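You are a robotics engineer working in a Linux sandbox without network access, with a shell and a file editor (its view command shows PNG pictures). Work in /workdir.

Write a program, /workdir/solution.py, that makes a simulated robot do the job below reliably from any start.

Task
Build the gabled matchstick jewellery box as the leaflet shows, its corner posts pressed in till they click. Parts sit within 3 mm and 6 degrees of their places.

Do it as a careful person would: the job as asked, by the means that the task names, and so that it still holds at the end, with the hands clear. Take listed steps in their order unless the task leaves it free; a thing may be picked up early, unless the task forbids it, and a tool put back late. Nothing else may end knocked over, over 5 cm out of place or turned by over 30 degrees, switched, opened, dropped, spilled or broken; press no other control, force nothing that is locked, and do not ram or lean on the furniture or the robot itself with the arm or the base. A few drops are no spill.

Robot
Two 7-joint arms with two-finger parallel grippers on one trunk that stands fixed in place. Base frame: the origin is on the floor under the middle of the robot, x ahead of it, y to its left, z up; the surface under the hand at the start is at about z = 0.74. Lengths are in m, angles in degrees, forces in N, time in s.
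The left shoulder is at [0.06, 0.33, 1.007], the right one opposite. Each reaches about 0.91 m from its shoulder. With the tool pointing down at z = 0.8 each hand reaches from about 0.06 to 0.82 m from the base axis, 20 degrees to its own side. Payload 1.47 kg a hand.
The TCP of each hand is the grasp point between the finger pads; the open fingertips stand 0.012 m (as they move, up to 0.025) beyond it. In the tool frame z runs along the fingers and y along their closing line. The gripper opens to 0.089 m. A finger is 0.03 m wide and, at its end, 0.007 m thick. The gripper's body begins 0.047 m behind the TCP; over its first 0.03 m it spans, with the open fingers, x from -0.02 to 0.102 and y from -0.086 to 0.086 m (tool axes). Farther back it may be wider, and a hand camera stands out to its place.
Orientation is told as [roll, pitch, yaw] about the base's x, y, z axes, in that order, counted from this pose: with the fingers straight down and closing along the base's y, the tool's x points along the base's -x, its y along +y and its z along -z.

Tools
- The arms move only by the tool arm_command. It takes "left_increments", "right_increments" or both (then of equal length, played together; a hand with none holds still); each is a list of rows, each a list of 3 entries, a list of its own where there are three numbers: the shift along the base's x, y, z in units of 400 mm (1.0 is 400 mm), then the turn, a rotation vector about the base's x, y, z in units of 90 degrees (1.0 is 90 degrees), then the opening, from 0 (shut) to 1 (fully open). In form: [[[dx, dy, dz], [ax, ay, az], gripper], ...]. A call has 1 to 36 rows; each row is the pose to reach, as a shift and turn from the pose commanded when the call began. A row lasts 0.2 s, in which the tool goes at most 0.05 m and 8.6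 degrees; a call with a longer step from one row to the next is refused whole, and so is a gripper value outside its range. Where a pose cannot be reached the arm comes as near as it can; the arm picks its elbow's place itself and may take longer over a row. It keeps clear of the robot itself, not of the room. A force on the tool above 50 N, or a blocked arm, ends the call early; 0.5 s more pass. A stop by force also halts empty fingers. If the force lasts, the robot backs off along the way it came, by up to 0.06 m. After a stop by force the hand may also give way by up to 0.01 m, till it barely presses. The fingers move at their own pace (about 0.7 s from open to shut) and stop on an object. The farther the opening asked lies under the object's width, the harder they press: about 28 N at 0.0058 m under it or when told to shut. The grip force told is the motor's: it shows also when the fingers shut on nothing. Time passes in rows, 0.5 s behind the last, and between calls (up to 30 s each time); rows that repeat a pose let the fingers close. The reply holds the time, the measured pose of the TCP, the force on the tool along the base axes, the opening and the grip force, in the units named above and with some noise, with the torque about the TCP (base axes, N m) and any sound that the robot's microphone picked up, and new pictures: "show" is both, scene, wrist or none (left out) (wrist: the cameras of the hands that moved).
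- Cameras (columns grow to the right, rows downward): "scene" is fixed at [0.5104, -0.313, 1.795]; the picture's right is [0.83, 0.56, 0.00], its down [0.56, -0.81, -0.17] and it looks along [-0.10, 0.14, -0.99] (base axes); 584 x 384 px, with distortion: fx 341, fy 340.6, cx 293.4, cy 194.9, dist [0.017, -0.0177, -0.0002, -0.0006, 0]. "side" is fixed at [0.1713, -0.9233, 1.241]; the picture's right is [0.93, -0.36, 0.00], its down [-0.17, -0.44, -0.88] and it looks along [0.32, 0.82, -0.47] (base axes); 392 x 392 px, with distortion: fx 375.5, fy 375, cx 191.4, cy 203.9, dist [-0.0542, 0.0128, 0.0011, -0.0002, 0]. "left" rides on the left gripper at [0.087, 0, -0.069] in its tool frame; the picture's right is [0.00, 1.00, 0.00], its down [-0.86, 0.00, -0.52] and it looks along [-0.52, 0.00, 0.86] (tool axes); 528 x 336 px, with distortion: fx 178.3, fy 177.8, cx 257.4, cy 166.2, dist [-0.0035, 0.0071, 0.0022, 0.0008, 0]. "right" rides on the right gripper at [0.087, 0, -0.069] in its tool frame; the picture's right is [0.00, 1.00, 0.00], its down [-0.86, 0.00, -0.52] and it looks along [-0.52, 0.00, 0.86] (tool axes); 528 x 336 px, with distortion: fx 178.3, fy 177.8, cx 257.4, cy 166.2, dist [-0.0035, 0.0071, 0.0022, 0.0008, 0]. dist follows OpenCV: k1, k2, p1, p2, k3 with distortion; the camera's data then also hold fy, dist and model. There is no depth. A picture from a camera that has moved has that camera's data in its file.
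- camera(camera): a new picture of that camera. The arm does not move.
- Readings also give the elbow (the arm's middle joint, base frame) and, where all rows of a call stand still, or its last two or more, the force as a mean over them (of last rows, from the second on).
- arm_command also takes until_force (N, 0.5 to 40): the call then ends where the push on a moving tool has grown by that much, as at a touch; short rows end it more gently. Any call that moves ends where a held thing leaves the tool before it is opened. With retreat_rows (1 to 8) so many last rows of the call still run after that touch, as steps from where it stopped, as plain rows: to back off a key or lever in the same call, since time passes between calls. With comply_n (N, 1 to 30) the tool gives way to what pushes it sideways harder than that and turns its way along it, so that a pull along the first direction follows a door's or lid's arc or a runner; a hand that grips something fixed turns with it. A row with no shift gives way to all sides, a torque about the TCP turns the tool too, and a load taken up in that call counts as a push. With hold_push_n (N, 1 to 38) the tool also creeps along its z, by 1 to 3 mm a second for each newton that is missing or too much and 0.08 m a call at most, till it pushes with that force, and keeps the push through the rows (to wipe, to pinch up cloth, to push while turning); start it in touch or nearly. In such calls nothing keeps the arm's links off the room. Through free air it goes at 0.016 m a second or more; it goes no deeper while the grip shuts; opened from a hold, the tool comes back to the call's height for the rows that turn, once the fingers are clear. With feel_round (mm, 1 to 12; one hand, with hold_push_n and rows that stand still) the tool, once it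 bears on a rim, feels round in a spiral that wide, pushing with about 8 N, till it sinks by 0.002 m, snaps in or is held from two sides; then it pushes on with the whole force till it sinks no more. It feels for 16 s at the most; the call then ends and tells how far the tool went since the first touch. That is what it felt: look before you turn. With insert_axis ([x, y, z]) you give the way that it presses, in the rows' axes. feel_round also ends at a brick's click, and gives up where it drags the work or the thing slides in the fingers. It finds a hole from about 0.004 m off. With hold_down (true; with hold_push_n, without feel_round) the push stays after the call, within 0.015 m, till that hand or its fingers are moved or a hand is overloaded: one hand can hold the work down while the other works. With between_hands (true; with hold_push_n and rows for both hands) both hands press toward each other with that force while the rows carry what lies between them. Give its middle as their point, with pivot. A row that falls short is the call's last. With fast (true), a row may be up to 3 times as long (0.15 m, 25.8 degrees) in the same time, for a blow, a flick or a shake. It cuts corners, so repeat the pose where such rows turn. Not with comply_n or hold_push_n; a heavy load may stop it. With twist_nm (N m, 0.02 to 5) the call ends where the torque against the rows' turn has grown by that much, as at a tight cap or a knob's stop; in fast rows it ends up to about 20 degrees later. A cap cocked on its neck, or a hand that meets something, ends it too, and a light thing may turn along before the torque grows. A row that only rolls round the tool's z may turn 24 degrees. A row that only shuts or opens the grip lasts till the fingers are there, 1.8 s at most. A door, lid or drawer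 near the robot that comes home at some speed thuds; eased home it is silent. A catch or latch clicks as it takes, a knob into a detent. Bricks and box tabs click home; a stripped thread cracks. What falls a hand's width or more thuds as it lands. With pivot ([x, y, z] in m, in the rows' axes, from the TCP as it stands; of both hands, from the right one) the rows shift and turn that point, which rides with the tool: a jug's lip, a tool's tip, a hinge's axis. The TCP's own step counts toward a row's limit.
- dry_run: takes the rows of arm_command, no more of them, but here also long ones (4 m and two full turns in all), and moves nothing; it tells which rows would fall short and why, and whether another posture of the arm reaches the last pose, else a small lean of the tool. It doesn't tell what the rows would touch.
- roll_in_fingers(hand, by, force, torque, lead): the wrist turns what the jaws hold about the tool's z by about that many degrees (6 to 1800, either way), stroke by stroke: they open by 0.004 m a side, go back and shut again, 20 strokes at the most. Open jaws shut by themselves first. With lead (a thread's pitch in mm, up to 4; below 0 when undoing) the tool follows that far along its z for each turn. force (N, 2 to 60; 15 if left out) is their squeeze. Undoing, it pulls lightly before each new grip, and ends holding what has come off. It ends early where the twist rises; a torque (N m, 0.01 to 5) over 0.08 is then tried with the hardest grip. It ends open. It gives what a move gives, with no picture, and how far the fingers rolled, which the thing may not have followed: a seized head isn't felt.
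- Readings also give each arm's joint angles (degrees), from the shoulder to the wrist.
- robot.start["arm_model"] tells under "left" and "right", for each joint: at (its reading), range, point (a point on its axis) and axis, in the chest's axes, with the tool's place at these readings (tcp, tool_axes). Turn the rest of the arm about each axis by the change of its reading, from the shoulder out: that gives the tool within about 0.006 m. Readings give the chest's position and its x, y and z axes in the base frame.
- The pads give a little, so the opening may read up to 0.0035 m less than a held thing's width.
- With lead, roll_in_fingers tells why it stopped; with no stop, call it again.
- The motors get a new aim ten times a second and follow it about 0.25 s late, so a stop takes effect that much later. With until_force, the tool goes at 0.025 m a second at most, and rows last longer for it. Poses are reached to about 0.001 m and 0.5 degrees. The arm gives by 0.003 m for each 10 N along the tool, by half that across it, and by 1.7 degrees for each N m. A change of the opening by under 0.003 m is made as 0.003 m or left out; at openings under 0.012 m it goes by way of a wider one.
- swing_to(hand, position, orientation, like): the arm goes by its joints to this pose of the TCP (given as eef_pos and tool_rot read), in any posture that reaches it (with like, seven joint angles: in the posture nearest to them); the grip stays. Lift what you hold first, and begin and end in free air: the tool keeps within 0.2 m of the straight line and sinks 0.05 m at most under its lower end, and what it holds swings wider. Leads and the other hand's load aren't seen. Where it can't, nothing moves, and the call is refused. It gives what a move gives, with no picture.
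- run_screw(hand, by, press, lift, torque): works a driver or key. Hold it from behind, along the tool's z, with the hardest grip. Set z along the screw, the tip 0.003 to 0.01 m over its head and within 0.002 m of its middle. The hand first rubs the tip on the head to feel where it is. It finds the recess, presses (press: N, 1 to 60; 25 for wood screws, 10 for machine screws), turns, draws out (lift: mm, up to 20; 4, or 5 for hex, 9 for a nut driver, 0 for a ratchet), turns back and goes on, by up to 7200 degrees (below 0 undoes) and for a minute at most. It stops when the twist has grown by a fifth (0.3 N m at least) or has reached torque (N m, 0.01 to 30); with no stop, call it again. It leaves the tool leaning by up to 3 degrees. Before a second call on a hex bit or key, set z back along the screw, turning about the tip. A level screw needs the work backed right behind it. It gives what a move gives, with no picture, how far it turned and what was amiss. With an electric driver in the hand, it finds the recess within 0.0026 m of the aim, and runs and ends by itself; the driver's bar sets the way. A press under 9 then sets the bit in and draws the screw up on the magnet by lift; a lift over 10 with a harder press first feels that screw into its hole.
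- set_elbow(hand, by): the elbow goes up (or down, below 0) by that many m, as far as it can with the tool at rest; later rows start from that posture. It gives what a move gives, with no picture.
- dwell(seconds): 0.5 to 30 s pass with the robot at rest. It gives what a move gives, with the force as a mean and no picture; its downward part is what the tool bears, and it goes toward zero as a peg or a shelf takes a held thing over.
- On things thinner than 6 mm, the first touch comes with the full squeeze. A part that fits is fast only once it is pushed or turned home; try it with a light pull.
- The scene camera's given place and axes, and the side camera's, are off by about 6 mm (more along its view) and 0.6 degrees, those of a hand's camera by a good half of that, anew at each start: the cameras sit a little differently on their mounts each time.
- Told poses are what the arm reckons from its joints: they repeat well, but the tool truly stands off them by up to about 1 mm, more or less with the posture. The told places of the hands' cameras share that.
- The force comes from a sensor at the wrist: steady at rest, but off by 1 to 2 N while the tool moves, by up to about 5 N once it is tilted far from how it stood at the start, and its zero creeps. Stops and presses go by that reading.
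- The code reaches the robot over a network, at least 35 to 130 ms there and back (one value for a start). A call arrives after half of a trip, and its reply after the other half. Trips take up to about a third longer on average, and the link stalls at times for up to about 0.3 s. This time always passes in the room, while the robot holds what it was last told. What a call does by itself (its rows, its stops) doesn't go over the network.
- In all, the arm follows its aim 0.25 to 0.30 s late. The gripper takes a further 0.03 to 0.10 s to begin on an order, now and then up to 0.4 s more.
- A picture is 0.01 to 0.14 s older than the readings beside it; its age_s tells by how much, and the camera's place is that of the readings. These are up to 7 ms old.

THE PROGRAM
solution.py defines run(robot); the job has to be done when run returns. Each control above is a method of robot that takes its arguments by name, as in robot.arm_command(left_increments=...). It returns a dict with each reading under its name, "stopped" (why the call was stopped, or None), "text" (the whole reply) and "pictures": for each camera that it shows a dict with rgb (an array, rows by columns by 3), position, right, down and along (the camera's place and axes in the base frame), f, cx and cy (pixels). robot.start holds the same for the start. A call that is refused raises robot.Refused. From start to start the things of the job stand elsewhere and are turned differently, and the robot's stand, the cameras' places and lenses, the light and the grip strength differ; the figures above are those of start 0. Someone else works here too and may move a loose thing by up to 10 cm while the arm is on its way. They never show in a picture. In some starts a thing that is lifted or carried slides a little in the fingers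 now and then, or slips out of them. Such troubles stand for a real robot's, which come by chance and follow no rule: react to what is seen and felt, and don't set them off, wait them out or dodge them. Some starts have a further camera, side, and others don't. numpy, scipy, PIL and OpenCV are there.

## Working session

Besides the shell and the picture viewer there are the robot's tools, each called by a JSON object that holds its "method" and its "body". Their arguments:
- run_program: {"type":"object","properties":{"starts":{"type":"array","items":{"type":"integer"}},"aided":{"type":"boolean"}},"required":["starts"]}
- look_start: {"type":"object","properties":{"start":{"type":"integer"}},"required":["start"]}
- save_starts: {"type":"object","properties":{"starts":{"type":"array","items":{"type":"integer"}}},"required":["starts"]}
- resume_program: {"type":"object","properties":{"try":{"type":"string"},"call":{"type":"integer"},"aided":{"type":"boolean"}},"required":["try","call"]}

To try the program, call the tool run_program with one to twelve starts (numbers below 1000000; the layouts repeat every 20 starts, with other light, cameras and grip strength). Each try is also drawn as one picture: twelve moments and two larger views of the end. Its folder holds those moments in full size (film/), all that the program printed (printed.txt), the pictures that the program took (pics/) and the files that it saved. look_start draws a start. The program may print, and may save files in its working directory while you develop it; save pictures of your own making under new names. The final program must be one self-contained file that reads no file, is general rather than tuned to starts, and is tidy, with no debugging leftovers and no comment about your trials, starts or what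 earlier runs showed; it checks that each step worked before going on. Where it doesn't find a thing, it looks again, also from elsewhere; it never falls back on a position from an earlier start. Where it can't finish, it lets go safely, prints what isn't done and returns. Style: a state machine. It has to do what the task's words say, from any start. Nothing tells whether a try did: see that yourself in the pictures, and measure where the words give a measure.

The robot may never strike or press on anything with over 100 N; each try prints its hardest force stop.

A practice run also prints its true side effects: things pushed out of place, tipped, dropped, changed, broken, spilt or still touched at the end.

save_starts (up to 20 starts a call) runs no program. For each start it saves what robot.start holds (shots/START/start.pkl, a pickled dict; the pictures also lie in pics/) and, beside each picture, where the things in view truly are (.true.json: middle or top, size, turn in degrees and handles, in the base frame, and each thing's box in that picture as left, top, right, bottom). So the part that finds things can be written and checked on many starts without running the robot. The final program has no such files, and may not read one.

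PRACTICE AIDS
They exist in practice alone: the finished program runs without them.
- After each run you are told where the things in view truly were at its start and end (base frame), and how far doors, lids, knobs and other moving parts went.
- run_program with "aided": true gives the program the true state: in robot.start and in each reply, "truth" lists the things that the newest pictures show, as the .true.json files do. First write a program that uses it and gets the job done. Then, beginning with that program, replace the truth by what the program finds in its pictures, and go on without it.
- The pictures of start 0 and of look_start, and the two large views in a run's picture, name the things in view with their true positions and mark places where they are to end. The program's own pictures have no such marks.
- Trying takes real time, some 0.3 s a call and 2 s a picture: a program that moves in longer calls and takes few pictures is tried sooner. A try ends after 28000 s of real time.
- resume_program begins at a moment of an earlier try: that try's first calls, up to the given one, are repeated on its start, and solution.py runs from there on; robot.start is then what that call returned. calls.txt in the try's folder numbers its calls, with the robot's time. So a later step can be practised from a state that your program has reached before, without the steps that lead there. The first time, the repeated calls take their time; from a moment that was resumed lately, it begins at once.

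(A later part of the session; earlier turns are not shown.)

```bash
cd /workdir && python3 -c "
import json,glob,pickle
for s in range(20):
    seen={}
    for c in ['scene','right','left','side']:
        try: d=json.load(open(f'shots/{s}/pics/000_{c}.true.json'))
        except Exception as e: print('no',c); continue
        for t in d['things']:
            seen[(t['name'],tuple(t['centre']))]=t
    st=pickle.load(open(f'shots/{s}/start.pkl','rb'))
    p=[t for t in seen.values() if t['name']=='corner post'][0]
    ox,oy=p['centre'][0]-0.373,p['centre'][1]-0.245
    print('start',s,'post',p['centre'],p['yaw'],'L',st['left_eef_pos'],'R',st['right_eef_pos'],list(st['pictures']), st['pictures']['scene']['position'], st['pictures']['left']['f'],st['pictures']['left']['rgb'].shape)
    out=[]
    for k in sorted(seen):
        t=seen[k]
        if t['name'] in ('corner post',): continue
        out.append('%s(%d,%d,%d|%d%s)'%(t['name'][:6],round((t['centre'][0]-ox)*1000),round((t['centre'][1]-oy)*1000),round(t['centre'][2]*1000),t['yaw'],' T%d'%t['tilt'] if t['tilt'] else ''))
    print('    ',' '.join(out))
"
```

```text
start 0 post [0.373, 0.245, 0.794] -90.0 L [0.3674, 0.1346, 1.0916] R [0.3989, -0.2357, 1.095] ['scene', 'right', 'left', 'side'] [ 0.5104 -0.313   1.795 ] 178.3 (336, 528, 3)
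     earrin(340,-436,763|144) earrin(375,-364,763|-22) end wa(533,90,788|-90) end wa(533,200,788|-90) finial(327,-501,752|-144) finial(416,-445,762|-168) gable (432,150,778|-90) gable (484,150,778|90) lid bo(412,-125,769|-90) long w(580,145,788|-90) long w(627,145,788|-90) ridge(562,-493,769|0) ring c(393,-268,763|94) roof p(487,-350,762|-90) roof p(599,-350,762|90)
start 1 post [0.473, 0.445, 0.794] -90.0 L [0.3686, 0.2806, 1.0955] R [0.4555, -0.0828, 1.0076] ['scene', 'right', 'left', 'side'] [0.6932 0.0612 1.8325] 178.3 (336, 528, 3)
     earrin(382,-427,763|-90) earrin(405,-345,763|-108) end wa(533,90,788|-90) end wa(533,200,788|-90) finial(375,-492,762|-83) finial(483,-565,747|-177 T90) gable (432,150,778|-90) gable (484,150,778|90) lid bo(412,-125,769|-90) long w(580,145,788|-90) long w(627,145,788|-90) ridge(615,-496,769|37) ring c(391,-268,763|-80) roof p(487,-350,762|-90) roof p(599,-350,762|90)
start 2 post [0.523, 0.345, 0.794] -90.0 L [0.4403, 0.2368, 1.0173] R [0.4336, -0.1624, 1.0541] ['scene', 'right', 'left', 'side'] [ 0.3379 -0.3579  2.1032] 178.3 (336, 528, 3)
     earrin(362,-358,763|-112) earrin(382,-427,763|-90) end wa(533,90,788|-90) end wa(533,200,788|-90) finial(359,-469,762|-46) finial(403,-474,762|42) gable (432,150,778|-90) gable (484,150,778|90) lid bo(412,-125,769|-90) long w(580,145,788|-90) long w(627,145,788|-90) ridge(562,-493,769|0) ring c(403,-279,763|38) roof p(487,-350,762|-90) roof p(599,-350,762|90)
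start 3 post [0.373, 0.395, 0.794] -90.0 L [0.4084, 0.2176, 1.099] R [0.4501, -0.105, 1.0146] ['scene', 'right', 'left', 'side'] [ 0.2585 -0.2565  1.8204] 178.3 (336, 528, 3)
     earrin(345,-347,763|-156) earrin(349,-417,763|-73) end wa(533,90,788|-90) end wa(533,200,788|-90) finial(423,-302,762|-82) finial(454,-447,762|-76) gable (432,150,778|-90) gable (484,150,778|90) lid bo(393,-149,769|102) long w(580,145,788|-90) long w(627,145,788|-90) ridge(608,-496,769|160) ring c(385,-543,760|-175 T22) roof p(487,-350,762|-90) roof p(613,-343,762|-110)
start 4 post [0.373, 0.445, 0.794] -90.0 L [0.2701, 0.671, 1.0318] R [0.3866, -0.0646, 1.0558] ['scene', 'right', 'left', 'side'] [0.2357 0.4448 1.8622] 178.3 (336, 528, 3)
     earrin(378,-452,763|2) earrin(383,-549,758|-89 T26) end wa(533,90,788|-90) end wa(533,200,788|-90) finial(308,-484,747|82 T90) finial(436,-533,762|136) gable (432,150,778|-90) gable (484,150,778|90) lid bo(384,-101,769|88) long w(580,145,788|-90) long w(627,145,788|-90) ridge(590,-475,769|20) ring c(382,-283,763|-90) roof p(483,-340,762|83) roof p(599,-350,762|90)
start 5 post [0.323, 0.395, 0.794] -90.0 L [0.4391, 0.3022, 0.9962] R [0.4494, -0.1101, 1.043] ['scene', 'right', 'left', 'side'] [0.1606 0.002  1.8643] 178.3 (336, 528, 3)
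     earrin(382,-427,763|-90) earrin(382,-357,763|-90) end wa(533,90,788|-90) end wa(533,200,788|-90) finial(435,-500,762|130) finial(508,-505,762|-142) gable (432,150,778|-90) gable (484,150,778|90) lid bo(412,-125,769|-90) long w(580,145,788|-90) long w(627,145,788|-90) ridge(611,-495,769|-154) ring c(367,-280,763|149) roof p(487,-350,762|-90) roof p(599,-350,762|90)
start 6 post [0.323, 0.295, 0.794] -90.0 L [0.4322, 0.1651, 1.0523] R [0.4338, -0.1632, 1.0705] ['scene', 'right', 'left', 'side'] [ 0.2068 -0.0721  1.822 ] 178.3 (336, 528, 3)
     earrin(324,-359,758|1 T28) earrin(354,-442,763|-121) end wa(533,90,788|-90) end wa(533,200,788|-90) finial(375,-358,762|42) finial(423,-461,762|-14) gable (432,150,778|-90) gable (484,150,778|90) lid bo(412,-125,769|-90) long w(580,145,788|-90) long w(627,145,788|-90) ridge(562,-493,769|0) ring c(364,-294,763|-88) roof p(487,-350,762|-90) roof p(611,-359,762|107)
start 7 post [0.373, 0.345, 0.794] -90.0 L [0.363, 0.1463, 1.0914] R [0.4347, -0.1619, 1.0129] ['scene', 'right', 'left', 'side'] [ 0.2461 -0.2701  1.8375] 178.3 (336, 528, 3)
     earrin(382,-427,763|-90) earrin(490,-481,763|-84) end wa(533,90,788|-90) end wa(533,200,788|-90) finial(425,-504,762|127) finial(513,-563,747|175 T90) gable (432,150,778|-90) gable (484,150,778|90) lid bo(412,-125,769|-90) long w(580,145,788|-90) long w(627,145,788|-90) ridge(635,-505,769|-141) ring c(382,-283,763|-90) roof p(530,-350,762|-90) roof p(640,-359,762|89)
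start 8 post [0.323, 0.395, 0.794] -90.0 L [0.4225, 0.189, 1.0557] R [0.4457, -0.1264, 1.0395] ['scene', 'right', 'left', 'side'] [0.8683 0.185  1.6572] 178.3 (336, 528, 3)
     earrin(325,-428,758|0 T29) earrin(398,-357,763|38) end wa(533,90,788|-90) end wa(533,200,788|-90) finial(488,-459,762|3) finial(547,-450,762|41) gable (432,150,778|-90) gable (484,150,778|90) lid bo(412,-125,769|-90) long w(580,145,788|-90) long w(627,145,788|-90) ridge(562,-493,769|0) ring c(365,-495,763|118) roof p(487,-350,762|-90) roof p(599,-350,762|90)
start 9 post [0.423, 0.395, 0.794] -90.0 L [0.3966, 0.239, 1.0561] R [0.3796, -0.0963, 1.0889] ['scene', 'right', 'left', 'side'] [ 0.5878 -0.0258  1.812 ] 178.3 (336, 528, 3)
     earrin(356,-521,763|156) earrin(396,-385,763|26) end wa(533,90,788|-90) end wa(533,200,788|-90) finial(456,-465,762|108) finial(490,-254,762|-87) gable (432,150,778|-90) gable (484,150,778|90) lid bo(412,-125,769|-90) long w(580,145,788|-90) long w(627,145,788|-90) ridge(562,-493,769|0) ring c(346,-289,763|-36) roof p(487,-350,762|-90) roof p(599,-350,762|90)
start 10 post [0.423, 0.395, 0.794] -90.0 L [0.4089, 0.2173, 1.0956] R [0.3741, -0.116, 1.0687] ['scene', 'right', 'left', 'side'] [ 0.6011 -0.0038  1.8522] 178.3 (336, 528, 3)
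     earrin(332,-521,762|113 T23) earrin(357,-352,763|-177) end wa(533,90,788|-90) end wa(533,200,788|-90) finial(413,-329,762|-147) finial(434,-459,762|-86) gable (432,150,778|-90) gable (484,150,778|90) lid bo(412,-125,769|-90) long w(580,145,788|-90) long w(627,145,788|-90) ridge(583,-499,769|-33) ring c(382,-283,763|-90) roof p(487,-350,762|-90) roof p(599,-350,762|90)
start 11 post [0.423, 0.295, 0.794] -90.0 L [0.4295, 0.1721, 1.0441] R [0.3621, -0.149, 1.0934] ['scene', 'right', 'left', 'side'] [ 0.2423 -0.2699  1.7956] 178.3 (336, 528, 3)
     earrin(340,-447,763|150) earrin(401,-364,763|-45) end wa(533,90,788|-90) end wa(533,200,788|-90) finial(372,-563,747|8 T90) finial(454,-482,762|125) gable (432,150,778|-90) gable (484,150,778|90) lid bo(414,-67,769|-88) long w(580,145,788|-90) long w(627,145,788|-90) ridge(562,-493,769|0) ring c(327,-308,760|-90 T21) roof p(487,-350,762|-90) roof p(599,-350,762|90)
start 12 post [0.373, 0.395, 0.794] -90.0 L [0.4032, 0.2872, 1.05] R [0.3821, -0.0855, 1.0876] ['scene', 'right', 'left', 'side'] [ 0.2808 -0.084   1.8234] 178.3 (336, 528, 3)
     earrin(367,-370,763|-2) earrin(462,-515,763|115) end wa(533,90,788|-90) end wa(533,200,788|-90) finial(321,-423,747|-96 T90) finial(548,-519,762|6) gable (432,150,778|-90) gable (484,150,778|90) lid bo(412,-125,769|-90) long w(580,145,788|-90) long w(627,145,788|-90) ridge(644,-499,769|-4) ring c(414,-270,763|3) roof p(487,-350,762|-90) roof p(599,-350,762|90)
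start 13 post [0.473, 0.445, 0.794] -90.0 L [0.3987, 0.236, 1.0989] R [0.4581, -0.0699, 1.0234] ['scene', 'right', 'left', 'side'] [0.8189 0.0341 1.7769] 178.3 (336, 528, 3)
     earrin(360,-448,763|167) earrin(382,-357,763|-90) end wa(533,90,788|-90) end wa(533,200,788|-90) finial(467,-568,747|-179 T90) finial(499,-481,762|46) gable (432,150,778|-90) gable (484,150,778|90) lid bo(412,-125,769|-90) long w(580,145,788|-90) long w(627,145,788|-90) ridge(616,-456,769|-2) ring c(360,-269,763|35) roof p(487,-350,762|-90) roof p(599,-350,762|90)
start 14 post [0.323, 0.345, 0.794] -90.0 L [0.4492, 0.2094, 1.0626] R [0.4356, -0.156, 0.9898] ['scene', 'right', 'left', 'side'] [ 0.1408 -0.0572  1.8035] 178.3 (336, 528, 3)
     earrin(375,-446,763|94) earrin(382,-357,763|-90) end wa(533,90,788|-90) end wa(533,200,788|-90) finial(452,-451,762|-72) finial(586,-529,762|-4) gable (432,150,778|-90) gable (484,150,778|90) lid bo(412,-125,769|-90) long w(580,145,788|-90) long w(627,145,788|-90) ridge(562,-493,769|0) ring c(347,-273,763|-27) roof p(487,-350,762|-90) roof p(640,-415,762|-6)
start 15 post [0.473, 0.295, 0.794] -90.0 L [0.4391, 0.1469, 1.0146] R [0.4309, -0.2528, 1.0612] ['scene', 'right', 'left', 'side'] [ 0.8446 -0.1148  1.8345] 178.3 (336, 528, 3)
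     earrin(382,-357,763|-90) earrin(438,-487,763|-113) end wa(533,90,788|-90) end wa(533,200,788|-90) finial(316,-300,747|-23 T90) finial(342,-469,762|0) gable (432,150,778|-90) gable (484,150,778|90) lid bo(412,-125,769|-90) long w(580,145,788|-90) long w(627,145,788|-90) ridge(562,-493,769|0) ring c(338,-527,763|-102) roof p(489,-335,762|76) roof p(617,-376,762|108)
start 16 post [0.323, 0.245, 0.794] -90.0 L [0.4412, 0.14, 1.0641] R [0.3952, -0.2403, 1.0924] ['scene', 'right', 'left', 'side'] [ 0.1195 -0.1165  1.843 ] 178.3 (336, 528, 3)
     earrin(323,-527,758|6 T27) earrin(326,-455,758|-180 T31) end wa(533,90,788|-90) end wa(533,200,788|-90) finial(377,-363,762|43) finial(384,-507,763|149) gable (432,150,778|-90) gable (484,150,778|90) lid bo(412,-125,769|-90) long w(580,145,788|-90) long w(627,145,788|-90) ridge(654,-501,769|41) ring c(405,-280,763|-18) roof p(487,-350,762|-90) roof p(599,-350,762|90)
start 17 post [0.373, 0.395, 0.794] -90.0 L [0.5524, 0.3405, 1.0082] R [0.454, -0.0893, 1.0515] ['scene', 'right', 'left', 'side'] [0.0779 0.0602 1.7656] 178.3 (336, 528, 3)
     earrin(324,-518,759|-81 T18) earrin(371,-369,763|-62) end wa(533,90,788|-90) end wa(533,200,788|-90) finial(342,-442,762|-127) finial(536,-534,762|55) gable (432,150,778|-90) gable (484,150,778|90) lid bo(412,-125,769|-90) long w(580,145,788|-90) long w(627,145,788|-90) ridge(598,-464,769|175) ring c(355,-281,763|-172) roof p(487,-350,762|-90) roof p(599,-350,762|90)
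start 18 post [0.423, 0.345, 0.794] -90.0 L [0.418, 0.197, 1.0759] R [0.4181, -0.1978, 1.0413] ['scene', 'right', 'left', 'side'] [ 0.7526 -0.1482  1.8123] 178.3 (336, 528, 3)
     earrin(382,-454,763|22) earrin(506,-517,763|105) end wa(533,90,788|-90) end wa(533,200,788|-90) finial(443,-518,762|50) finial(502,-249,762|107) gable (432,150,778|-90) gable (484,150,778|90) lid bo(419,-114,769|92) long w(580,145,788|-90) long w(627,145,788|-90) ridge(590,-487,769|65) ring c(339,-309,763|35) roof p(487,-350,762|-90) roof p(584,-322,762|87)
start 19 post [0.423, 0.395, 0.794] -90.0 L [0.4068, 0.2195, 1.0642] R [0.3876, -0.0557, 1.0568] ['scene', 'right', 'left', 'side'] [ 0.5824 -0.0021  1.83  ] 178.3 (336, 528, 3)
     earrin(348,-360,763|119) earrin(363,-530,763|91) end wa(533,90,788|-90) end wa(533,200,788|-90) finial(466,-580,747|-101 T90) finial(511,-450,762|119) gable (432,150,778|-90) gable (484,150,778|90) lid bo(412,-125,769|-90) long w(580,145,788|-90) long w(627,145,788|-90) ridge(562,-493,769|0) ring c(344,-269,763|-145) roof p(501,-361,762|-9) roof p(682,-415,760|-176 T6)
```

```bash
cd /workdir && python3 -c "
import cv2,numpy as np
ims=[cv2.imread(f'shots/{s}/pics/000_scene.png') for s in range(20)]
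print([i.shape for i in ims])
ims=[cv2.resize(i,(584,384)) for i in ims]
for k in range(2):
    sub=ims[k*10:k*10+10]+[np.zeros_like(ims[0])]*2
    cv2.imwrite(f'v/scenes{k}.png',np.vstack([np.hstack(sub[r*3:r*3+3]) for r in range(4)]))
"
```

```text
[(384, 584, 3), (384, 584, 3), (384, 584, 3), (384, 584, 3), (384, 584, 3), (384, 584, 3), (384, 584, 3), (384, 584, 3), (384, 584, 3), (384, 584, 3), (384, 584, 3), (384, 584, 3), (384, 584, 3), (384, 584, 3), (384, 584, 3), (384, 584, 3), (384, 584, 3), (384, 584, 3), (384, 584, 3), (384, 584, 3)]
```

View /workdir/v/scenes0.png

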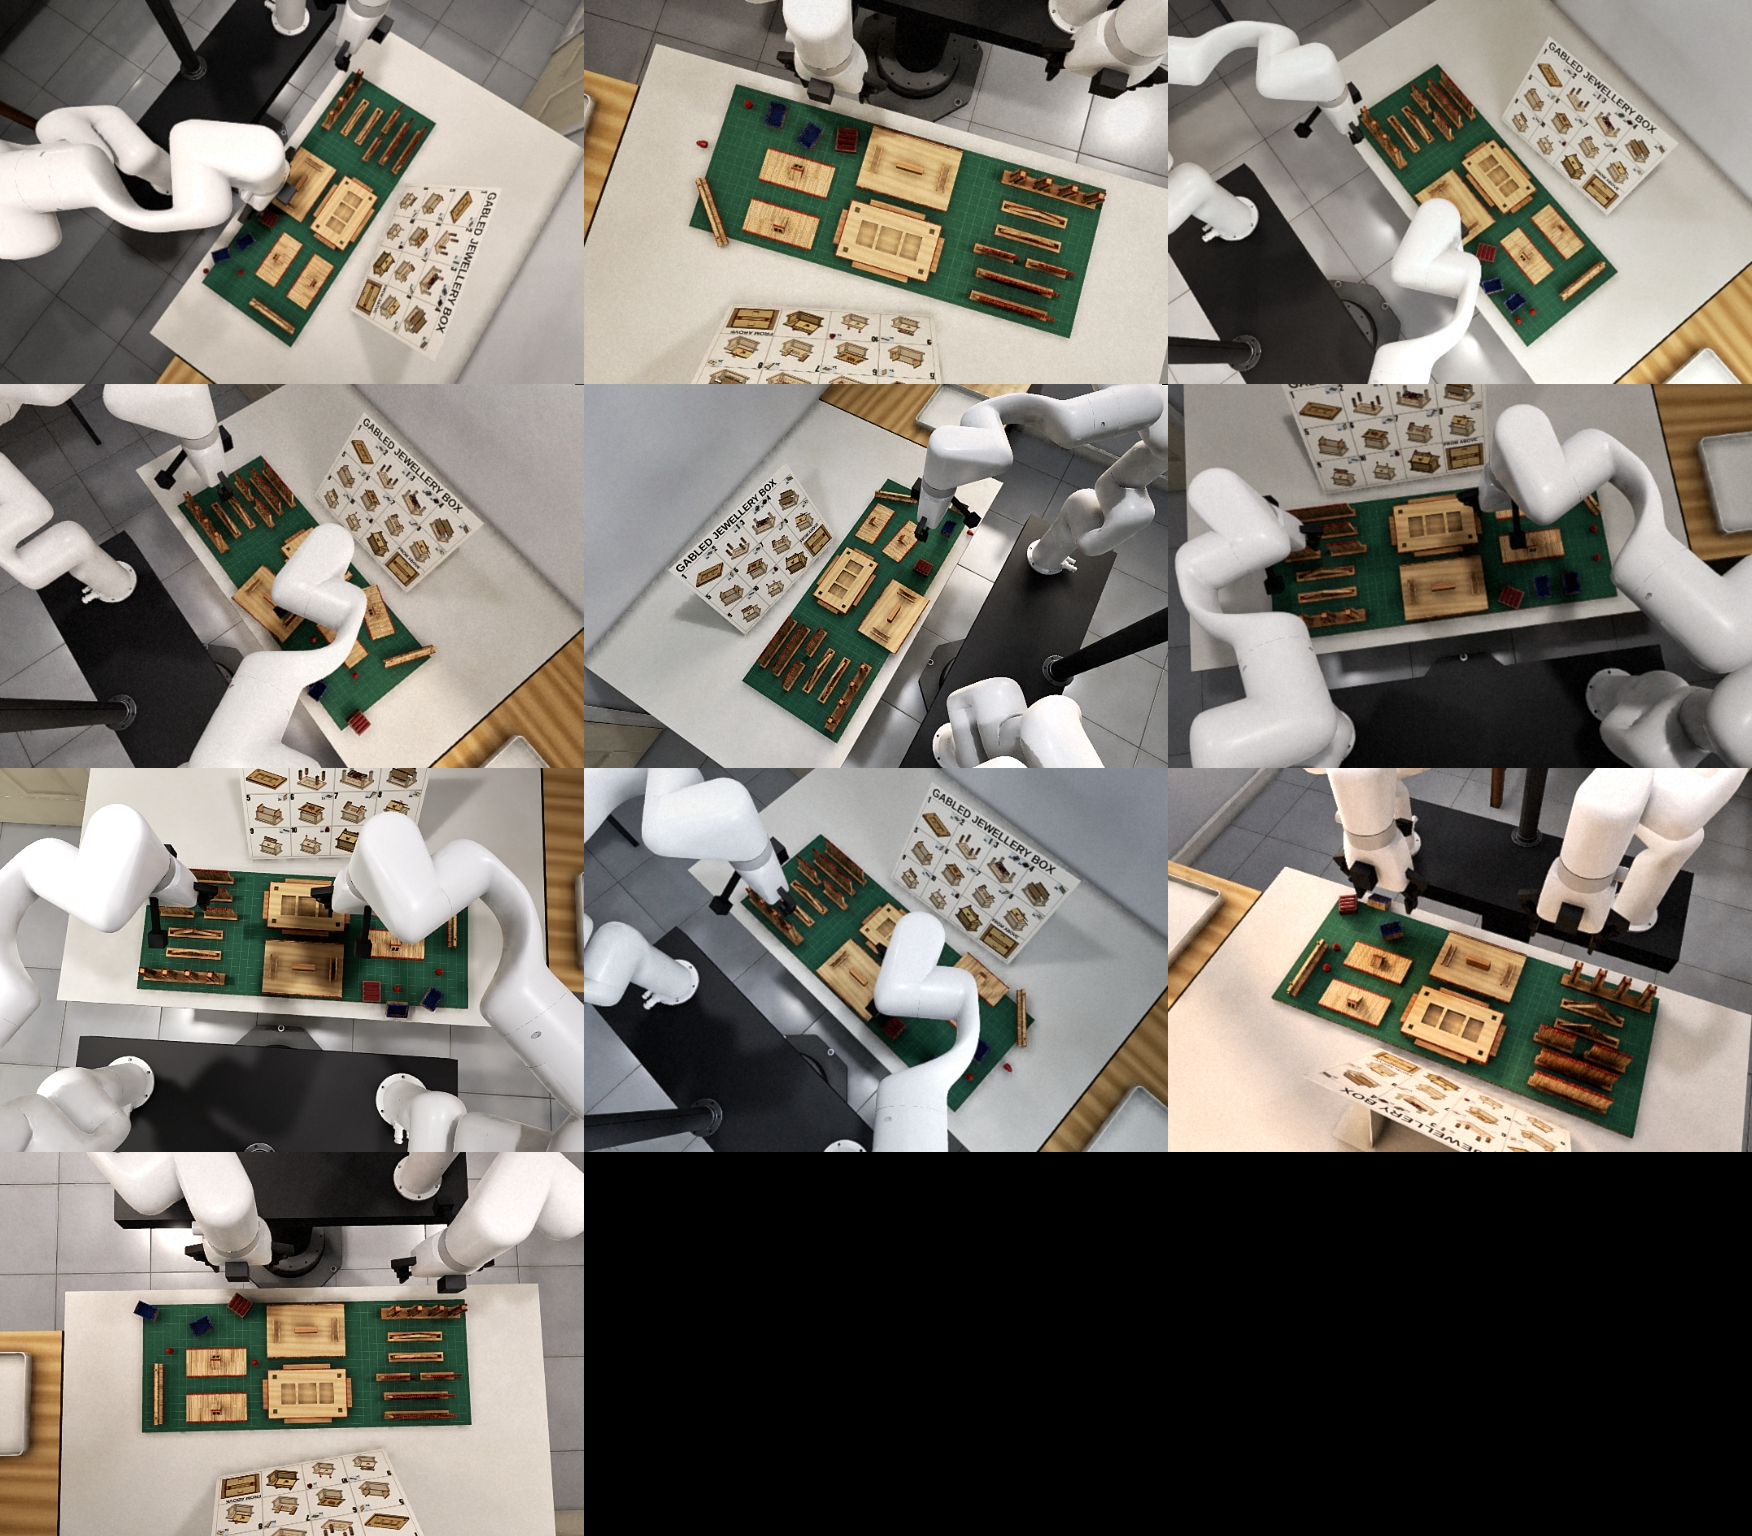

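View /workdir/v/scenes1.png

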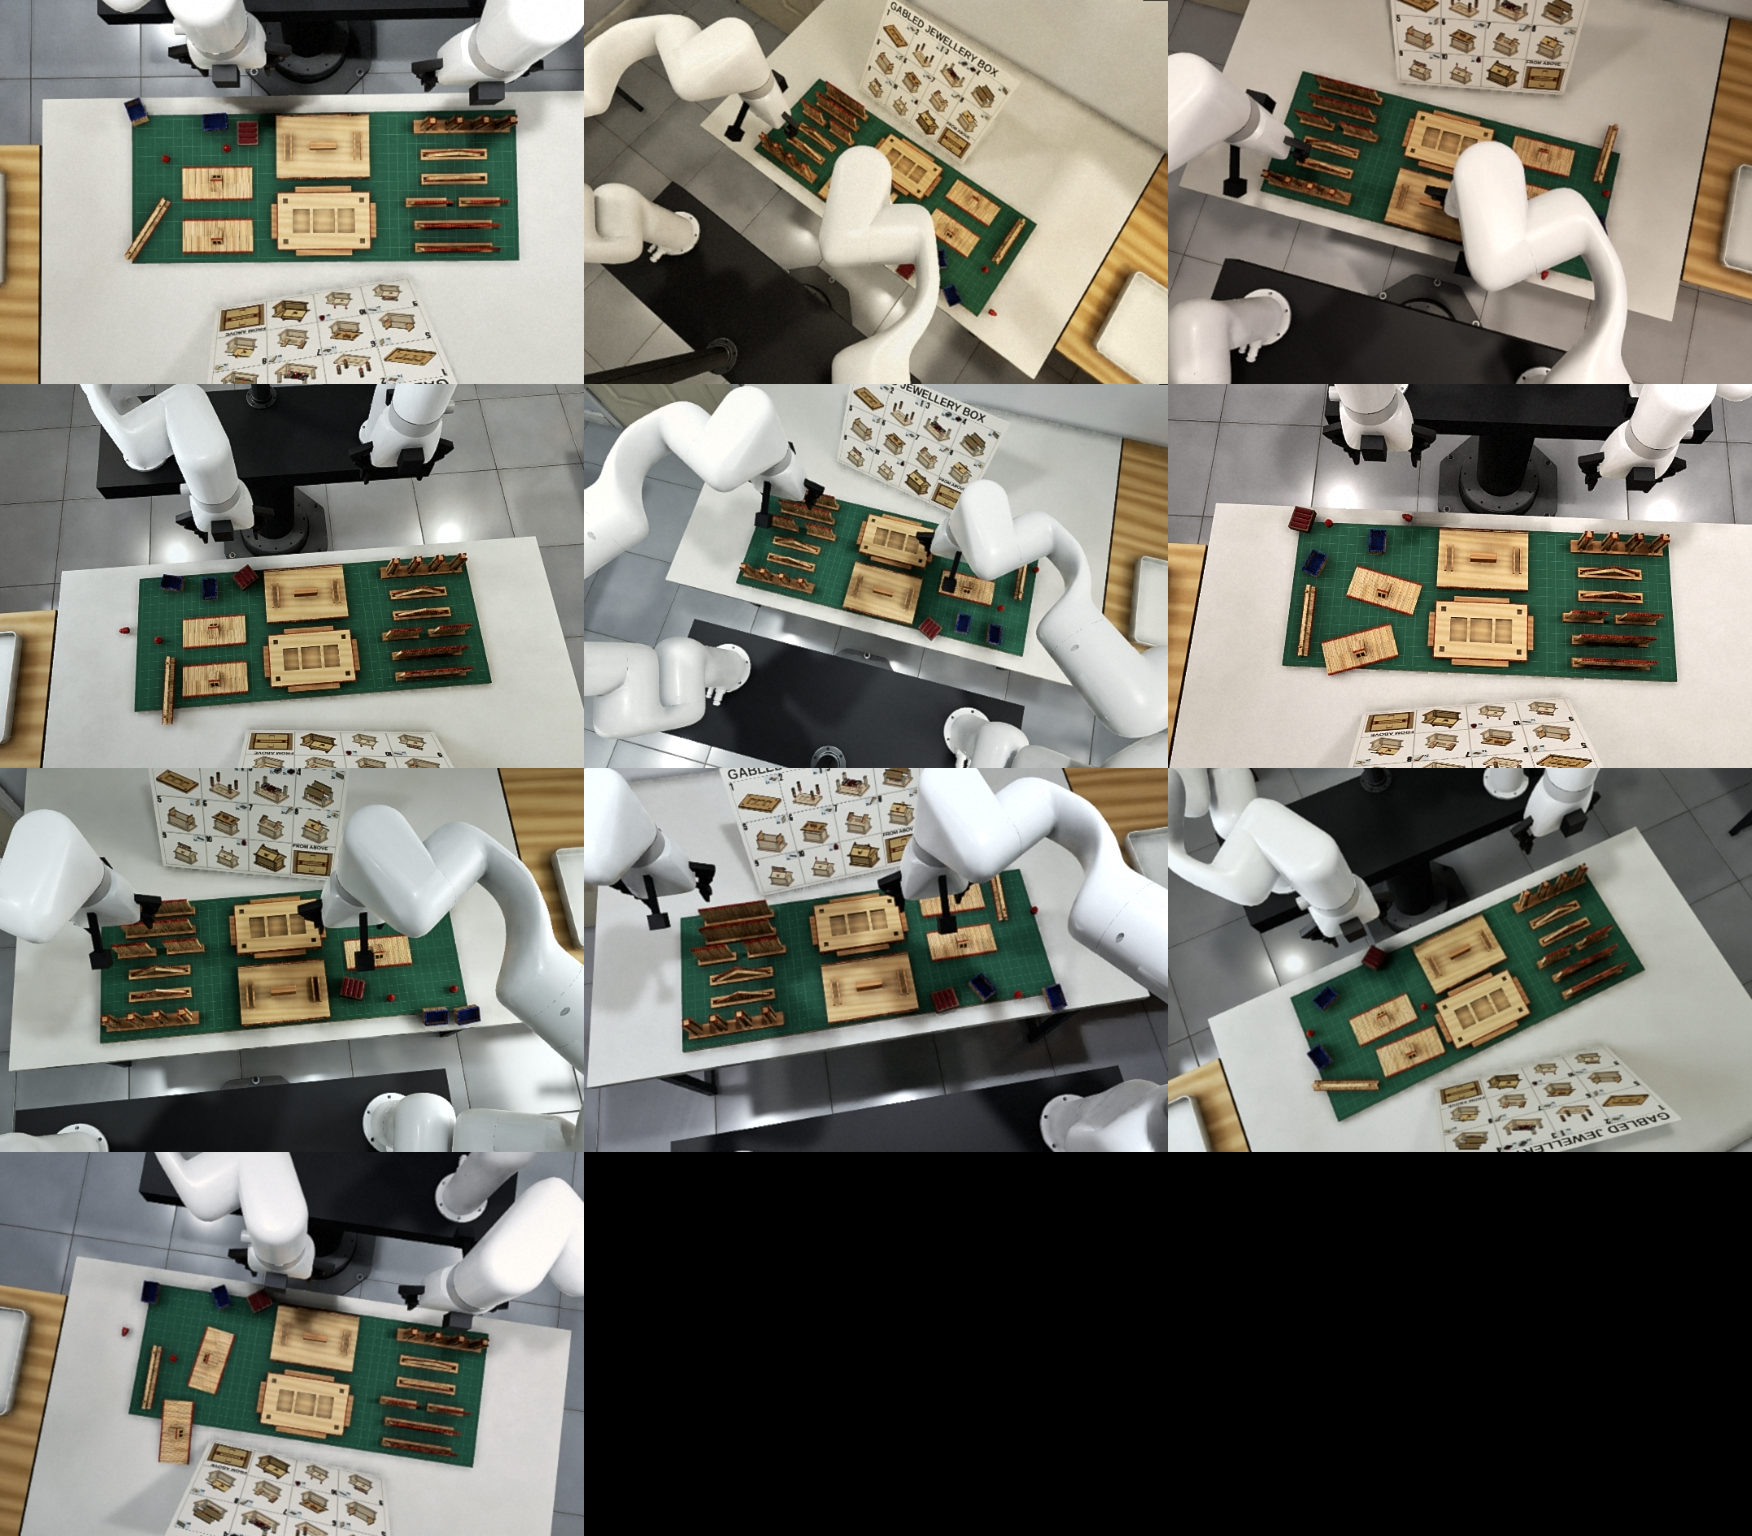

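{"method": "look_start", "body": {"start": 19}}

```text
clock: 0.0
left_eef_pos: [0.4068, 0.2195, 1.0642]
left_tool_rot: [0.0, 0.0, 0.0]
left_contact_force: [0.0, 0.0, 0.0]
left_moment: [0.0, 0.0, 0.0]
left_width: 0.089
left_grasp_force: 0.1
left_joint angles: [83.6, -38.7, -47.5, 121.3, -27.6, 87.4, -135.6]
left_elbow: [0.0811, 0.489, 1.258]
right_eef_pos: [0.3876, -0.0557, 1.0568]
right_tool_rot: [0.0, 0.0, 0.0]
right_contact_force: [0.0, 0.0, 0.0]
right_moment: [0.0, 0.0, 0.0]
right_width: 0.089
right_grasp_force: 0.0
right_joint angles: [36.0, -10.2, 3.6, 113.1, 0.6, 77.0, -140.6]
right_elbow: [0.058, -0.3278, 1.3051]
chest position: [-0.0002, -0.0001, 1.007]
chest axes: [[1.0, 0.0, 0.0], [0.0, 1.0, 0.0], [0.0, 0.0, 1.0]]
pictures: runs/002_start19/pics/000_scene.png, runs/002_start19/pics/000_right.png, runs/002_start19/pics/000_left.png, runs/002_start19/pics/000_side.png
```

```bash
cd /workdir && mkdir -p dev && cat > dev/cam.py <<'EOF'
import numpy as np, cv2, json, pickle
def load(path):
    c=json.load(open(path.replace('.png','.json')))
    for k in ('position','right','down','along','dist'): c[k]=np.array(c[k],float)
    c['rgb']=cv2.imread(path)[:,:,::-1].copy()
    return c
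def Kmat(c): return np.array([[c['f'],0,c['cx']],[0,c['fy'],c['cy']],[0,0,1.]])
def Rc(c): return np.array([c['right'],c['down'],c['along']])
def ray(c,uv):
    n=cv2.undistortPoints(np.array(uv,float).reshape(-1,1,2),Kmat(c),c['dist']).reshape(-1,2)
    d=np.c_[n,np.ones(len(n))]@Rc(c)
    return d/np.linalg.norm(d,axis=1,keepdims=True)
def proj(c,P):
    P=np.array(P,float).reshape(-1,3)
    q=(P-c['position'])@Rc(c).T
    return cv2.projectPoints(q,np.zeros(3),np.zeros(3),Kmat(c),c['dist'])[0].reshape(-1,2)
def tri(obs):
    A=np.zeros((3,3));b=np.zeros(3)
    for c,uv in obs:
        d=ray(c,uv)[0];M=np.eye(3)-np.outer(d,d);A+=M;b+=M@c['position']
    return np.linalg.solve(A,b)
def onz(c,uv,z):
    d=ray(c,uv);return c['position']+d*((z-c['position'][2])/d[:,2])[:,None]
EOF
python3 -c "
import sys;sys.path.insert(0,'dev')
from cam import *
a=load('shots/0/pics/000_scene.png');b=load('shots/0/pics/000_side.png')
for p,q in [((1505,565),(808,277)),((1305,1085),(1190,378)),((1053,930),(980,725)),((1215,550),(678,540))]:
    print(tri([(a,np.array(p)/3),(b,np.array(q)/3)]))
for p in [(1058,214),(1307,371),(874,1040),(607,847),(1040,549),(1111,595),(952,679),(1024,727)]:
    print(onz(a,np.array(p)/3,0.751))
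"
```

```text
[0.82847395 0.09274866 1.00022694]
[ 0.89448184 -0.33107673  1.0040249 ]
[ 0.74149244 -0.35082794  0.74244819]
[0.6773894  0.06886367 0.73504373]
[[0.33664963 0.2892239  0.751     ]]
[[0.65545562 0.28599075 0.751     ]]
[[ 0.65427805 -0.53398804  0.751     ]]
[[ 0.33433433 -0.5343693   0.751     ]]
[[ 0.5249695  -0.03907222  0.751     ]]
[[ 0.61186593 -0.03858519  0.751     ]]
[[ 0.52431238 -0.20352127  0.751     ]]
[[ 0.61128741 -0.20286254  0.751     ]]
```

```bash
cd /workdir && cat > dev/lib0.py <<'EOF'
import numpy as np, cv2, time, json
from scipy.spatial.transform import Rotation as Rot
R0=np.diag([-1.,1.,-1.])
def ori(roll=0,pitch=0,yaw=0): return Rot.from_euler('xyz',[roll,pitch,yaw],degrees=True).as_matrix()@R0
CAM=np.array([0.087,0,-0.069])
class Arm:
    def __init__(s,robot,name):
        s.robot=robot;s.name=name;s.last=robot.start;s.sync();s.g=min(1,s.last[name+'_width']/0.089)
    def sync(s): s.p=s.pos().copy();s.R=s.rot().copy()
    def pos(s): return np.array(s.last[s.name+'_eef_pos'],float)
    def rot(s): return ori(*s.last[s.name+'_tool_rot'])
    def force(s): return np.array(s.last[s.name+'_contact_force'],float)
    def width(s): return s.last[s.name+'_width']
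    def move(s,p=None,R=None,w=None,step=0.04,turn=8.0,hold=0,**kw):
        p=s.p if p is None else np.array(p,float);R=s.R if R is None else R
        if w is not None: s.g=float(np.clip(w/0.089,0,1))
        while True:
            d=p-s.p;rv=Rot.from_matrix(R@s.R.T).as_rotvec()
            n=max(1,int(np.ceil(max(np.linalg.norm(d)/step,np.degrees(np.linalg.norm(rv))/turn)-1e-9)))
            m=min(n,36-hold)
            rows=[[(d*(i+1)/n/0.4).tolist(),(rv*(i+1)/n/(np.pi/2)).tolist(),s.g] for i in range(m)]
            if m==n: rows+=[rows[-1]]*hold
            s.last=s.robot.arm_command(**{s.name+'_increments':rows},**kw)
            if s.last['stopped']:
                s.sync();return s.last
            s.p=s.p+d*m/n;s.R=Rot.from_rotvec(rv*m/n).as_matrix()@s.R
            if m==n: return s.last
    def shot(s): return s.robot.camera(camera=s.name)['pictures'][s.name]
    def camto(s,c,R,**kw):
        r=s.move(np.array(c)-R@CAM,R,**kw)
        print('camto',np.round(c,3),'err',np.round((s.pos()-s.p)*1000,1),'stopped',r['stopped'])
        return r
EOF
cat > dev/exp1.py <<'EOF'
def run(robot):
    L=Arm(robot,'left');Rr=Arm(robot,'right')
    r=L.move([0.3,0.4,1.05]);print(r['text'])
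    bl=np.array([0.677,0.069,0.74]);br=np.array([0.741,-0.351,0.74]);tl=np.array([0.828,0.093,1.0])
    u=br-bl;v=tl-bl;n=np.cross(u,v);n/=np.linalg.norm(n)
    if n[0]>0:n=-n
    R=ori(0,-29,8.7)
    print(R@np.array([-0.52,0,0.86]),n)
    for j,fv in enumerate((0.74,0.45,0.16)):
        for fu in ((0.125,0.375,0.625,0.875) if j%2==0 else (0.875,0.625,0.375,0.125)):
            Rr.camto(bl+u*fu+v*fv+n*0.14,R,hold=1);Rr.shot()
    Rr.move([0.5,-0.3,0.98],ori())
    # parts
    for x,y,z,pitch,yaw in [(0.53,-0.12,0.90,10,0),(0.51,-0.04,0.865,0,0),(0.42,-0.125,0.90,20,0),(0.25,-0.125,0.87,-20,0),(0.487,-0.35,0.87,25,0),(0.39,-0.35,0.85,-15,0),(0.487,-0.46,0.85,-15,90),(0.56,-0.49,0.88,25,0),(0.56,-0.61,0.83,-25,90),(0.41,-0.49,0.84,-25,0),(0.39,-0.27,0.87,20,0),(0.29,-0.40,0.86,-5,0)]:
        R=ori(0,pitch,yaw)
        Rr.move(Rr.p*[1,1,0]+[0,0,0.9])
        t=np.array([x,y,z])-R@CAM
        Rr.move(t*[1,1,0]+[0,0,0.9],R)
        if t[2]<0.815: z+=0.815-t[2]
        Rr.camto([x,y,z],R,hold=1);Rr.shot()
    Rr.move(Rr.p*[1,1,0]+[0,0,1.0],ori())
    for x,y,z,pitch,yaw in [(0.36,0.17,0.95,25,0),(0.36,0.245,0.93,25,0),(0.22,0.17,0.88,-25,0),(0.46,0.15,0.92,25,0),(0.56,0.15,0.96,25,0),(0.5,0.33,0.9,-25,-90)]:
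        R=ori(0,pitch,yaw)
        L.move(L.p*[1,1,0]+[0,0,0.95])
        t=np.array([x,y,z])-R@CAM
        L.move(t*[1,1,0]+[0,0,0.95],R)
        if t[2]<0.865: z+=0.865-t[2]
        L.camto([x,y,z],R,hold=1);L.shot()
    print(L.last['text'])
EOF
cat dev/lib0.py dev/exp1.py > solution.py
```

```text
(no output)
```

{"method": "run_program", "body": {"starts": [0], "aided": true}}

```text
start 0: the program ran to its end; ended at 117 s after 99 calls; force stops 0; side effects: none; picture: runs/003_start0/film.png
truly, at the start (base frame, m): ring cushion middle [0.393, -0.268, 0.763], turned 94.0 degrees; earring dish middle [0.375, -0.364, 0.763], turned -22.0 degrees; earring dish middle [0.34, -0.436, 0.763], turned 144.0 degrees; long wall middle [0.627, 0.145, 0.788], turned -90.0 degrees; long wall middle [0.58, 0.145, 0.788], turned -90.0 degrees; end wall middle [0.533, 0.2, 0.788], turned -90.0 degrees; end wall middle [0.533, 0.09, 0.788], turned -90.0 degrees; lid board middle [0.412, -0.125, 0.769], turned -90.0 degrees; gable end middle [0.432, 0.15, 0.778], turned -90.0 degrees; gable end middle [0.484, 0.15, 0.778], turned 90.0 degrees; roof panel middle [0.487, -0.35, 0.762], turned -90.0 degrees; roof panel middle [0.599, -0.35, 0.762], turned 90.0 degrees; ridge middle [0.562, -0.493, 0.769], turned 0.0 degrees; finial middle [0.327, -0.501, 0.752], turned -144.0 degrees; finial middle [0.416, -0.445, 0.762], turned -168.0 degrees; corner post middle [0.373, 0.245, 0.794], turned -90.0 degrees
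truly, at the end (base frame, m): ring cushion middle [0.393, -0.268, 0.763], turned 94.0 degrees; earring dish middle [0.375, -0.364, 0.763], turned -22.0 degrees; earring dish middle [0.34, -0.436, 0.763], turned 144.0 degrees; long wall middle [0.627, 0.145, 0.788], turned -90.0 degrees; long wall middle [0.58, 0.145, 0.788], turned -90.0 degrees; end wall middle [0.533, 0.2, 0.788], turned -90.0 degrees; end wall middle [0.533, 0.09, 0.788], turned -90.0 degrees; lid board middle [0.412, -0.125, 0.769], turned -90.0 degrees; gable end middle [0.432, 0.15, 0.778], turned -90.0 degrees; gable end middle [0.484, 0.15, 0.778], turned 90.0 degrees; roof panel middle [0.487, -0.35, 0.762], turned -90.0 degrees; roof panel middle [0.599, -0.35, 0.762], turned 90.0 degrees; ridge middle [0.562, -0.493, 0.769], turned 0.0 degrees; finial middle [0.327, -0.501, 0.752], turned -144.0 degrees; finial middle [0.416, -0.445, 0.762], turned -168.0 degrees; corner post middle [0.373, 0.245, 0.794], turned -90.0 degrees
30.8  75.8] stopped None
camto [ 0.666 -0.201  0.928] err [ 17.6 194.8  75. ] stopped None
camto [ 0.65  -0.096  0.928] err [31.8 93.5 73.4] stopped None
camto [0.634 0.009 0.928] err [45.9 -7.2 73.7] stopped None
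camto [0.59  0.002 0.853] err [45.6 -6.8 73.3] stopped None
camto [ 0.606 -0.103  0.853] err [45.5 -6.7 73.9] stopped None
camto [ 0.622 -0.208  0.853] err [45.7 -6.7 73.8] stopped None
camto [ 0.638 -0.313  0.853] err [46.  -7.3 73.6] stopped None
camto [ 0.53 -0.12  0.9 ] err [45.4 -6.6 73.1] stopped None
camto [ 0.51  -0.04   0.884] err [46.  -7.6 73.7] stopped None
camto [ 0.42  -0.125  0.91 ] err [46.2 -6.6 73.4] stopped None
camto [ 0.25  -0.125  0.87 ] err [46.2 -6.9 73.8] stopped None
camto [ 0.487 -0.35   0.914] err [46.  -6.8 73.6] stopped None
camto [ 0.39  -0.35   0.859] err [45.9 -7.4 74.2] stopped None
camto [ 0.487 -0.46   0.859] err [ 48.5  -2.3 152.8] stopped None
camto [ 0.56  -0.49   0.914] err [ 17.6  29.2 151.9] stopped None
camto [ 0.56  -0.61   0.841] err [ 39.7  34.4 151.5] stopped None
camto [ 0.41  -0.49   0.841] err [ 40.1  34.9 152. ] stopped None
camto [ 0.39 -0.27  0.91] err [ 39.8  34.8 152. ] stopped None
camto [ 0.29  -0.4    0.876] err [ 40.1  34.1 152.2] stopped None
camto [0.36  0.17  0.964] err [0.4 0.3 0. ] stopped None
camto [0.36  0.245 0.964] err [-0.4 -0.1 -0.5] stopped None
camto [0.22  0.17  0.891] err [0.4 0.2 0.1] stopped None
camto [0.46  0.15  0.964] err [ 0.3  0.3 -0.4] stopped None
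camto [0.56  0.15  0.964] err [0.4 0.4 0. ] stopped None
camto [0.5  0.33 0.9 ] err [ 39.3 -24.9  53.2] stopped None
clock: 116.6
left_eef_pos: [0.5393, 0.1971, 0.9274]
left_tool_rot: [-9.8, -7.9, -56.8]
left_contact_force: [0.6, -0.3, -0.8]
left_moment: [0.01, 0.09, -0.03]
left_width: 0.0889
left_grasp_force: 0.0
left_joint angles: [-40.8, 109.5, 129.1, 106.7, -89.3, 123.6, -175.4]
left_elbow: [0.3039, 0.487, 0.9411]
left hand out of reach, approached as far as the arm can: row 1 (row 1: joint 7 at its end (1 is at the shoulder); short by 0.015 m and 0.0 degrees)
right_eef_pos: [0.4229, -0.3662, 1.151]
right_tool_rot: [-20.6, 0.7, -66.5]
right_contact_force: [0.3, 0.1, 0.2]
right_moment: [-0.01, 0.03, 0.0]
right_width: 0.0889
right_grasp_force: 0.0
right_joint angles: [-49.9, 69.4, 134.1, 78.9, -54.1, 152.9, -54.0]
right_elbow: [0.2571, -0.5061, 1.1439]
left joints allow a turn about the tool's z of: [0.0, -350.0]
chest position: [0.0001, -0.0001, 1.0071]
chest axes: [[1.0, 0.0, 0.0], [0.0, 1.0, 0.0], [0.0, 0.0, 1.0]]
```

```bash
cd /workdir && ls runs/003_start0 runs/003_start0/pics | head -30; head -40 runs/003_start0/printed.txt; head -20 runs/003_start0/calls.txt | cut -c1-300
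```

```text
runs/003_start0:
calls.txt
film
film.png
pics
printed.txt
solution.py

runs/003_start0/pics:
000_left.json
000_left.png
000_right.json
000_right.png
000_scene.json
000_scene.png
000_side.json
000_side.png
004_right.json
004_right.png
006_right.json
006_right.png
008_right.json
008_right.png
010_right.json
010_right.png
012_right.json
012_right.png
015_right.json
015_right.png
017_right.json
clock: 2.8
left_eef_pos: [0.3012, 0.3997, 1.0505]
left_tool_rot: [0.0, 0.0, 0.0]
left_contact_force: [0.0, 0.0, -0.1]
left_moment: [-0.01, 0.01, -0.01]
left_width: 0.0889
left_grasp_force: 0.0
left_joint angles: [42.6, -60.8, -33.4, 138.2, -29.0, 97.1, -159.1]
left_elbow: [-0.0931, 0.51, 1.188]
right_eef_pos: [0.3989, -0.2357, 1.095]
right_tool_rot: [0.0, -0.1, 0.2]
right_contact_force: [0.1, -0.1, -0.1]
right_moment: [0.02, 0.01, 0.0]
right_width: 0.0889
right_grasp_force: 0.0
right_joint angles: [77.3, -37.7, -42.5, 118.1, -24.5, 91.4, -139.5]
right_elbow: [0.0618, -0.483, 1.2621]
left joints allow a turn about the tool's z of: [80.0, -360.0]
chest position: [0.0001, -0.0001, 1.0071]
chest axes: [[1.0, 0.0, 0.0], [0.0, 1.0, 0.0], [0.0, 0.0, 1.0]]
[ 0.8617082   0.13185988 -0.50007195] [-0.85216821 -0.1298542   0.50689962]
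camto [0.677 0.016 1.003] err [-0.9 -1.9 -1.4] stopped None
camto [ 0.693 -0.089  1.003] err [-3.9 35.5  0.2] stopped None
camto [ 0.709 -0.194  1.003] err [-16.6 129.4   2.3] stopped None
camto [ 0.725 -0.299  1.003] err [-29.  223.8   1.7] stopped None
camto [ 0.682 -0.306  0.928] err [ 14.1 230.8  75.8] stopped None
camto [ 0.666 -0.201  0.928] err [ 17.6 194.8  75. ] stopped None
camto [ 0.65  -0.096  0.928] err [31.8 93.5 73.4] stopped None
camto [0.634 0.009 0.928] err [45.9 -7.2 73.7] stopped None
camto [0.59  0.002 0.853] err [45.6 -6.8 73.3] stopped None
camto [ 0.606 -0.103  0.853] err [45.5 -6.7 73.9] stopped None
camto [ 0.622 -0.208  0.853] err [45.7 -6.7 73.8] stopped None
camto [ 0.638 -0.313  0.853] err [46.  -7.3 73.6] stopped None
camto [ 0.53 -0.12  0.9 ] err [45.4 -6.6 73.1] stopped None
camto [ 0.51  -0.04   0.884] err [46.  -7.6 73.7] stopped None
camto [ 0.42  -0.125  0.91 ] err [46.2 -6.6 73.4] stopped None
camto [ 0.25  -0.125  0.87 ] err [46.2 -6.9 73.8] stopped None
camto [ 0.487 -0.35   0.914] err [46.  -6.8 73.6] stopped None
camto [ 0.39  -0.35   0.859] err [45.9 -7.4 74.2] stopped None
camto [ 0.487 -0.46   0.859] err [ 48.5  -2.3 152.8] stopped None
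1 2.8 s arm_command
2 6.4 s arm_command
3 6.5 s camera
4 7.9 s arm_command
5 8.0 s camera
6 8.8 s arm_command
7 8.9 s camera
8 9.8 s arm_command
9 9.9 s camera
10 10.7 s arm_command
11 10.8 s camera
12 12.4 s arm_command
13 12.4 s camera
14 13.4 s arm_command
15 13.5 s camera
16 14.7 s arm_command
17 14.8 s camera
18 16.4 s arm_command
19 16.5 s camera
20 18.1 s arm_command
```

```bash
cd /workdir && cat > dev/mont.py <<'EOF'
import sys,cv2,numpy as np,glob
def mont(files,out,cols=2,scale=1.5,rot=True,crop=None):
    ims=[]
    for f in files:
        im=cv2.imread(f)
        if crop: im=im[crop[1]:crop[3],crop[0]:crop[2]]
        if rot: im=im[::-1,::-1]
        im=cv2.resize(im,None,fx=scale,fy=scale,interpolation=cv2.INTER_CUBIC)
        cv2.putText(im,f.split('/')[-1],(4,14),0,0.5,(0,255,255),1)
        ims.append(im)
    H=max(i.shape[0] for i in ims);W=max(i.shape[1] for i in ims)
    ims=[cv2.copyMakeBorder(i,0,H-i.shape[0],0,W-i.shape[1],0) for i in ims]
    while len(ims)%cols: ims.append(np.zeros_like(ims[0]))
    cv2.imwrite(out,np.vstack([np.hstack(ims[r:r+cols]) for r in range(0,len(ims),cols)]))
EOF
ls runs/003_start0/pics/*.png | xargs -n1 basename | tr '\n' ' '; python3 -c "
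import sys;sys.path.insert(0,'dev')
from mont import *
fs=sorted(glob.glob('runs/003_start0/pics/*_right.png'))
mont([fs[1],fs[3],fs[5],fs[9]],'v/a.png',2,1.6)
"
```

```text
000_left.png 000_right.png 000_scene.png 000_side.png 004_right.png 006_right.png 008_right.png 010_right.png 012_right.png 015_right.png 017_right.png 019_right.png 021_right.png 024_right.png 026_right.png 028_right.png 034_right.png 039_right.png 044_right.png 049_right.png 054_right.png 058_right.png 063_right.png 068_right.png 073_right.png 078_right.png 083_right.png 087_right.png 094_left.png 098_left.png 103_left.png 108_left.png 112_left.png 118_left.png 
```

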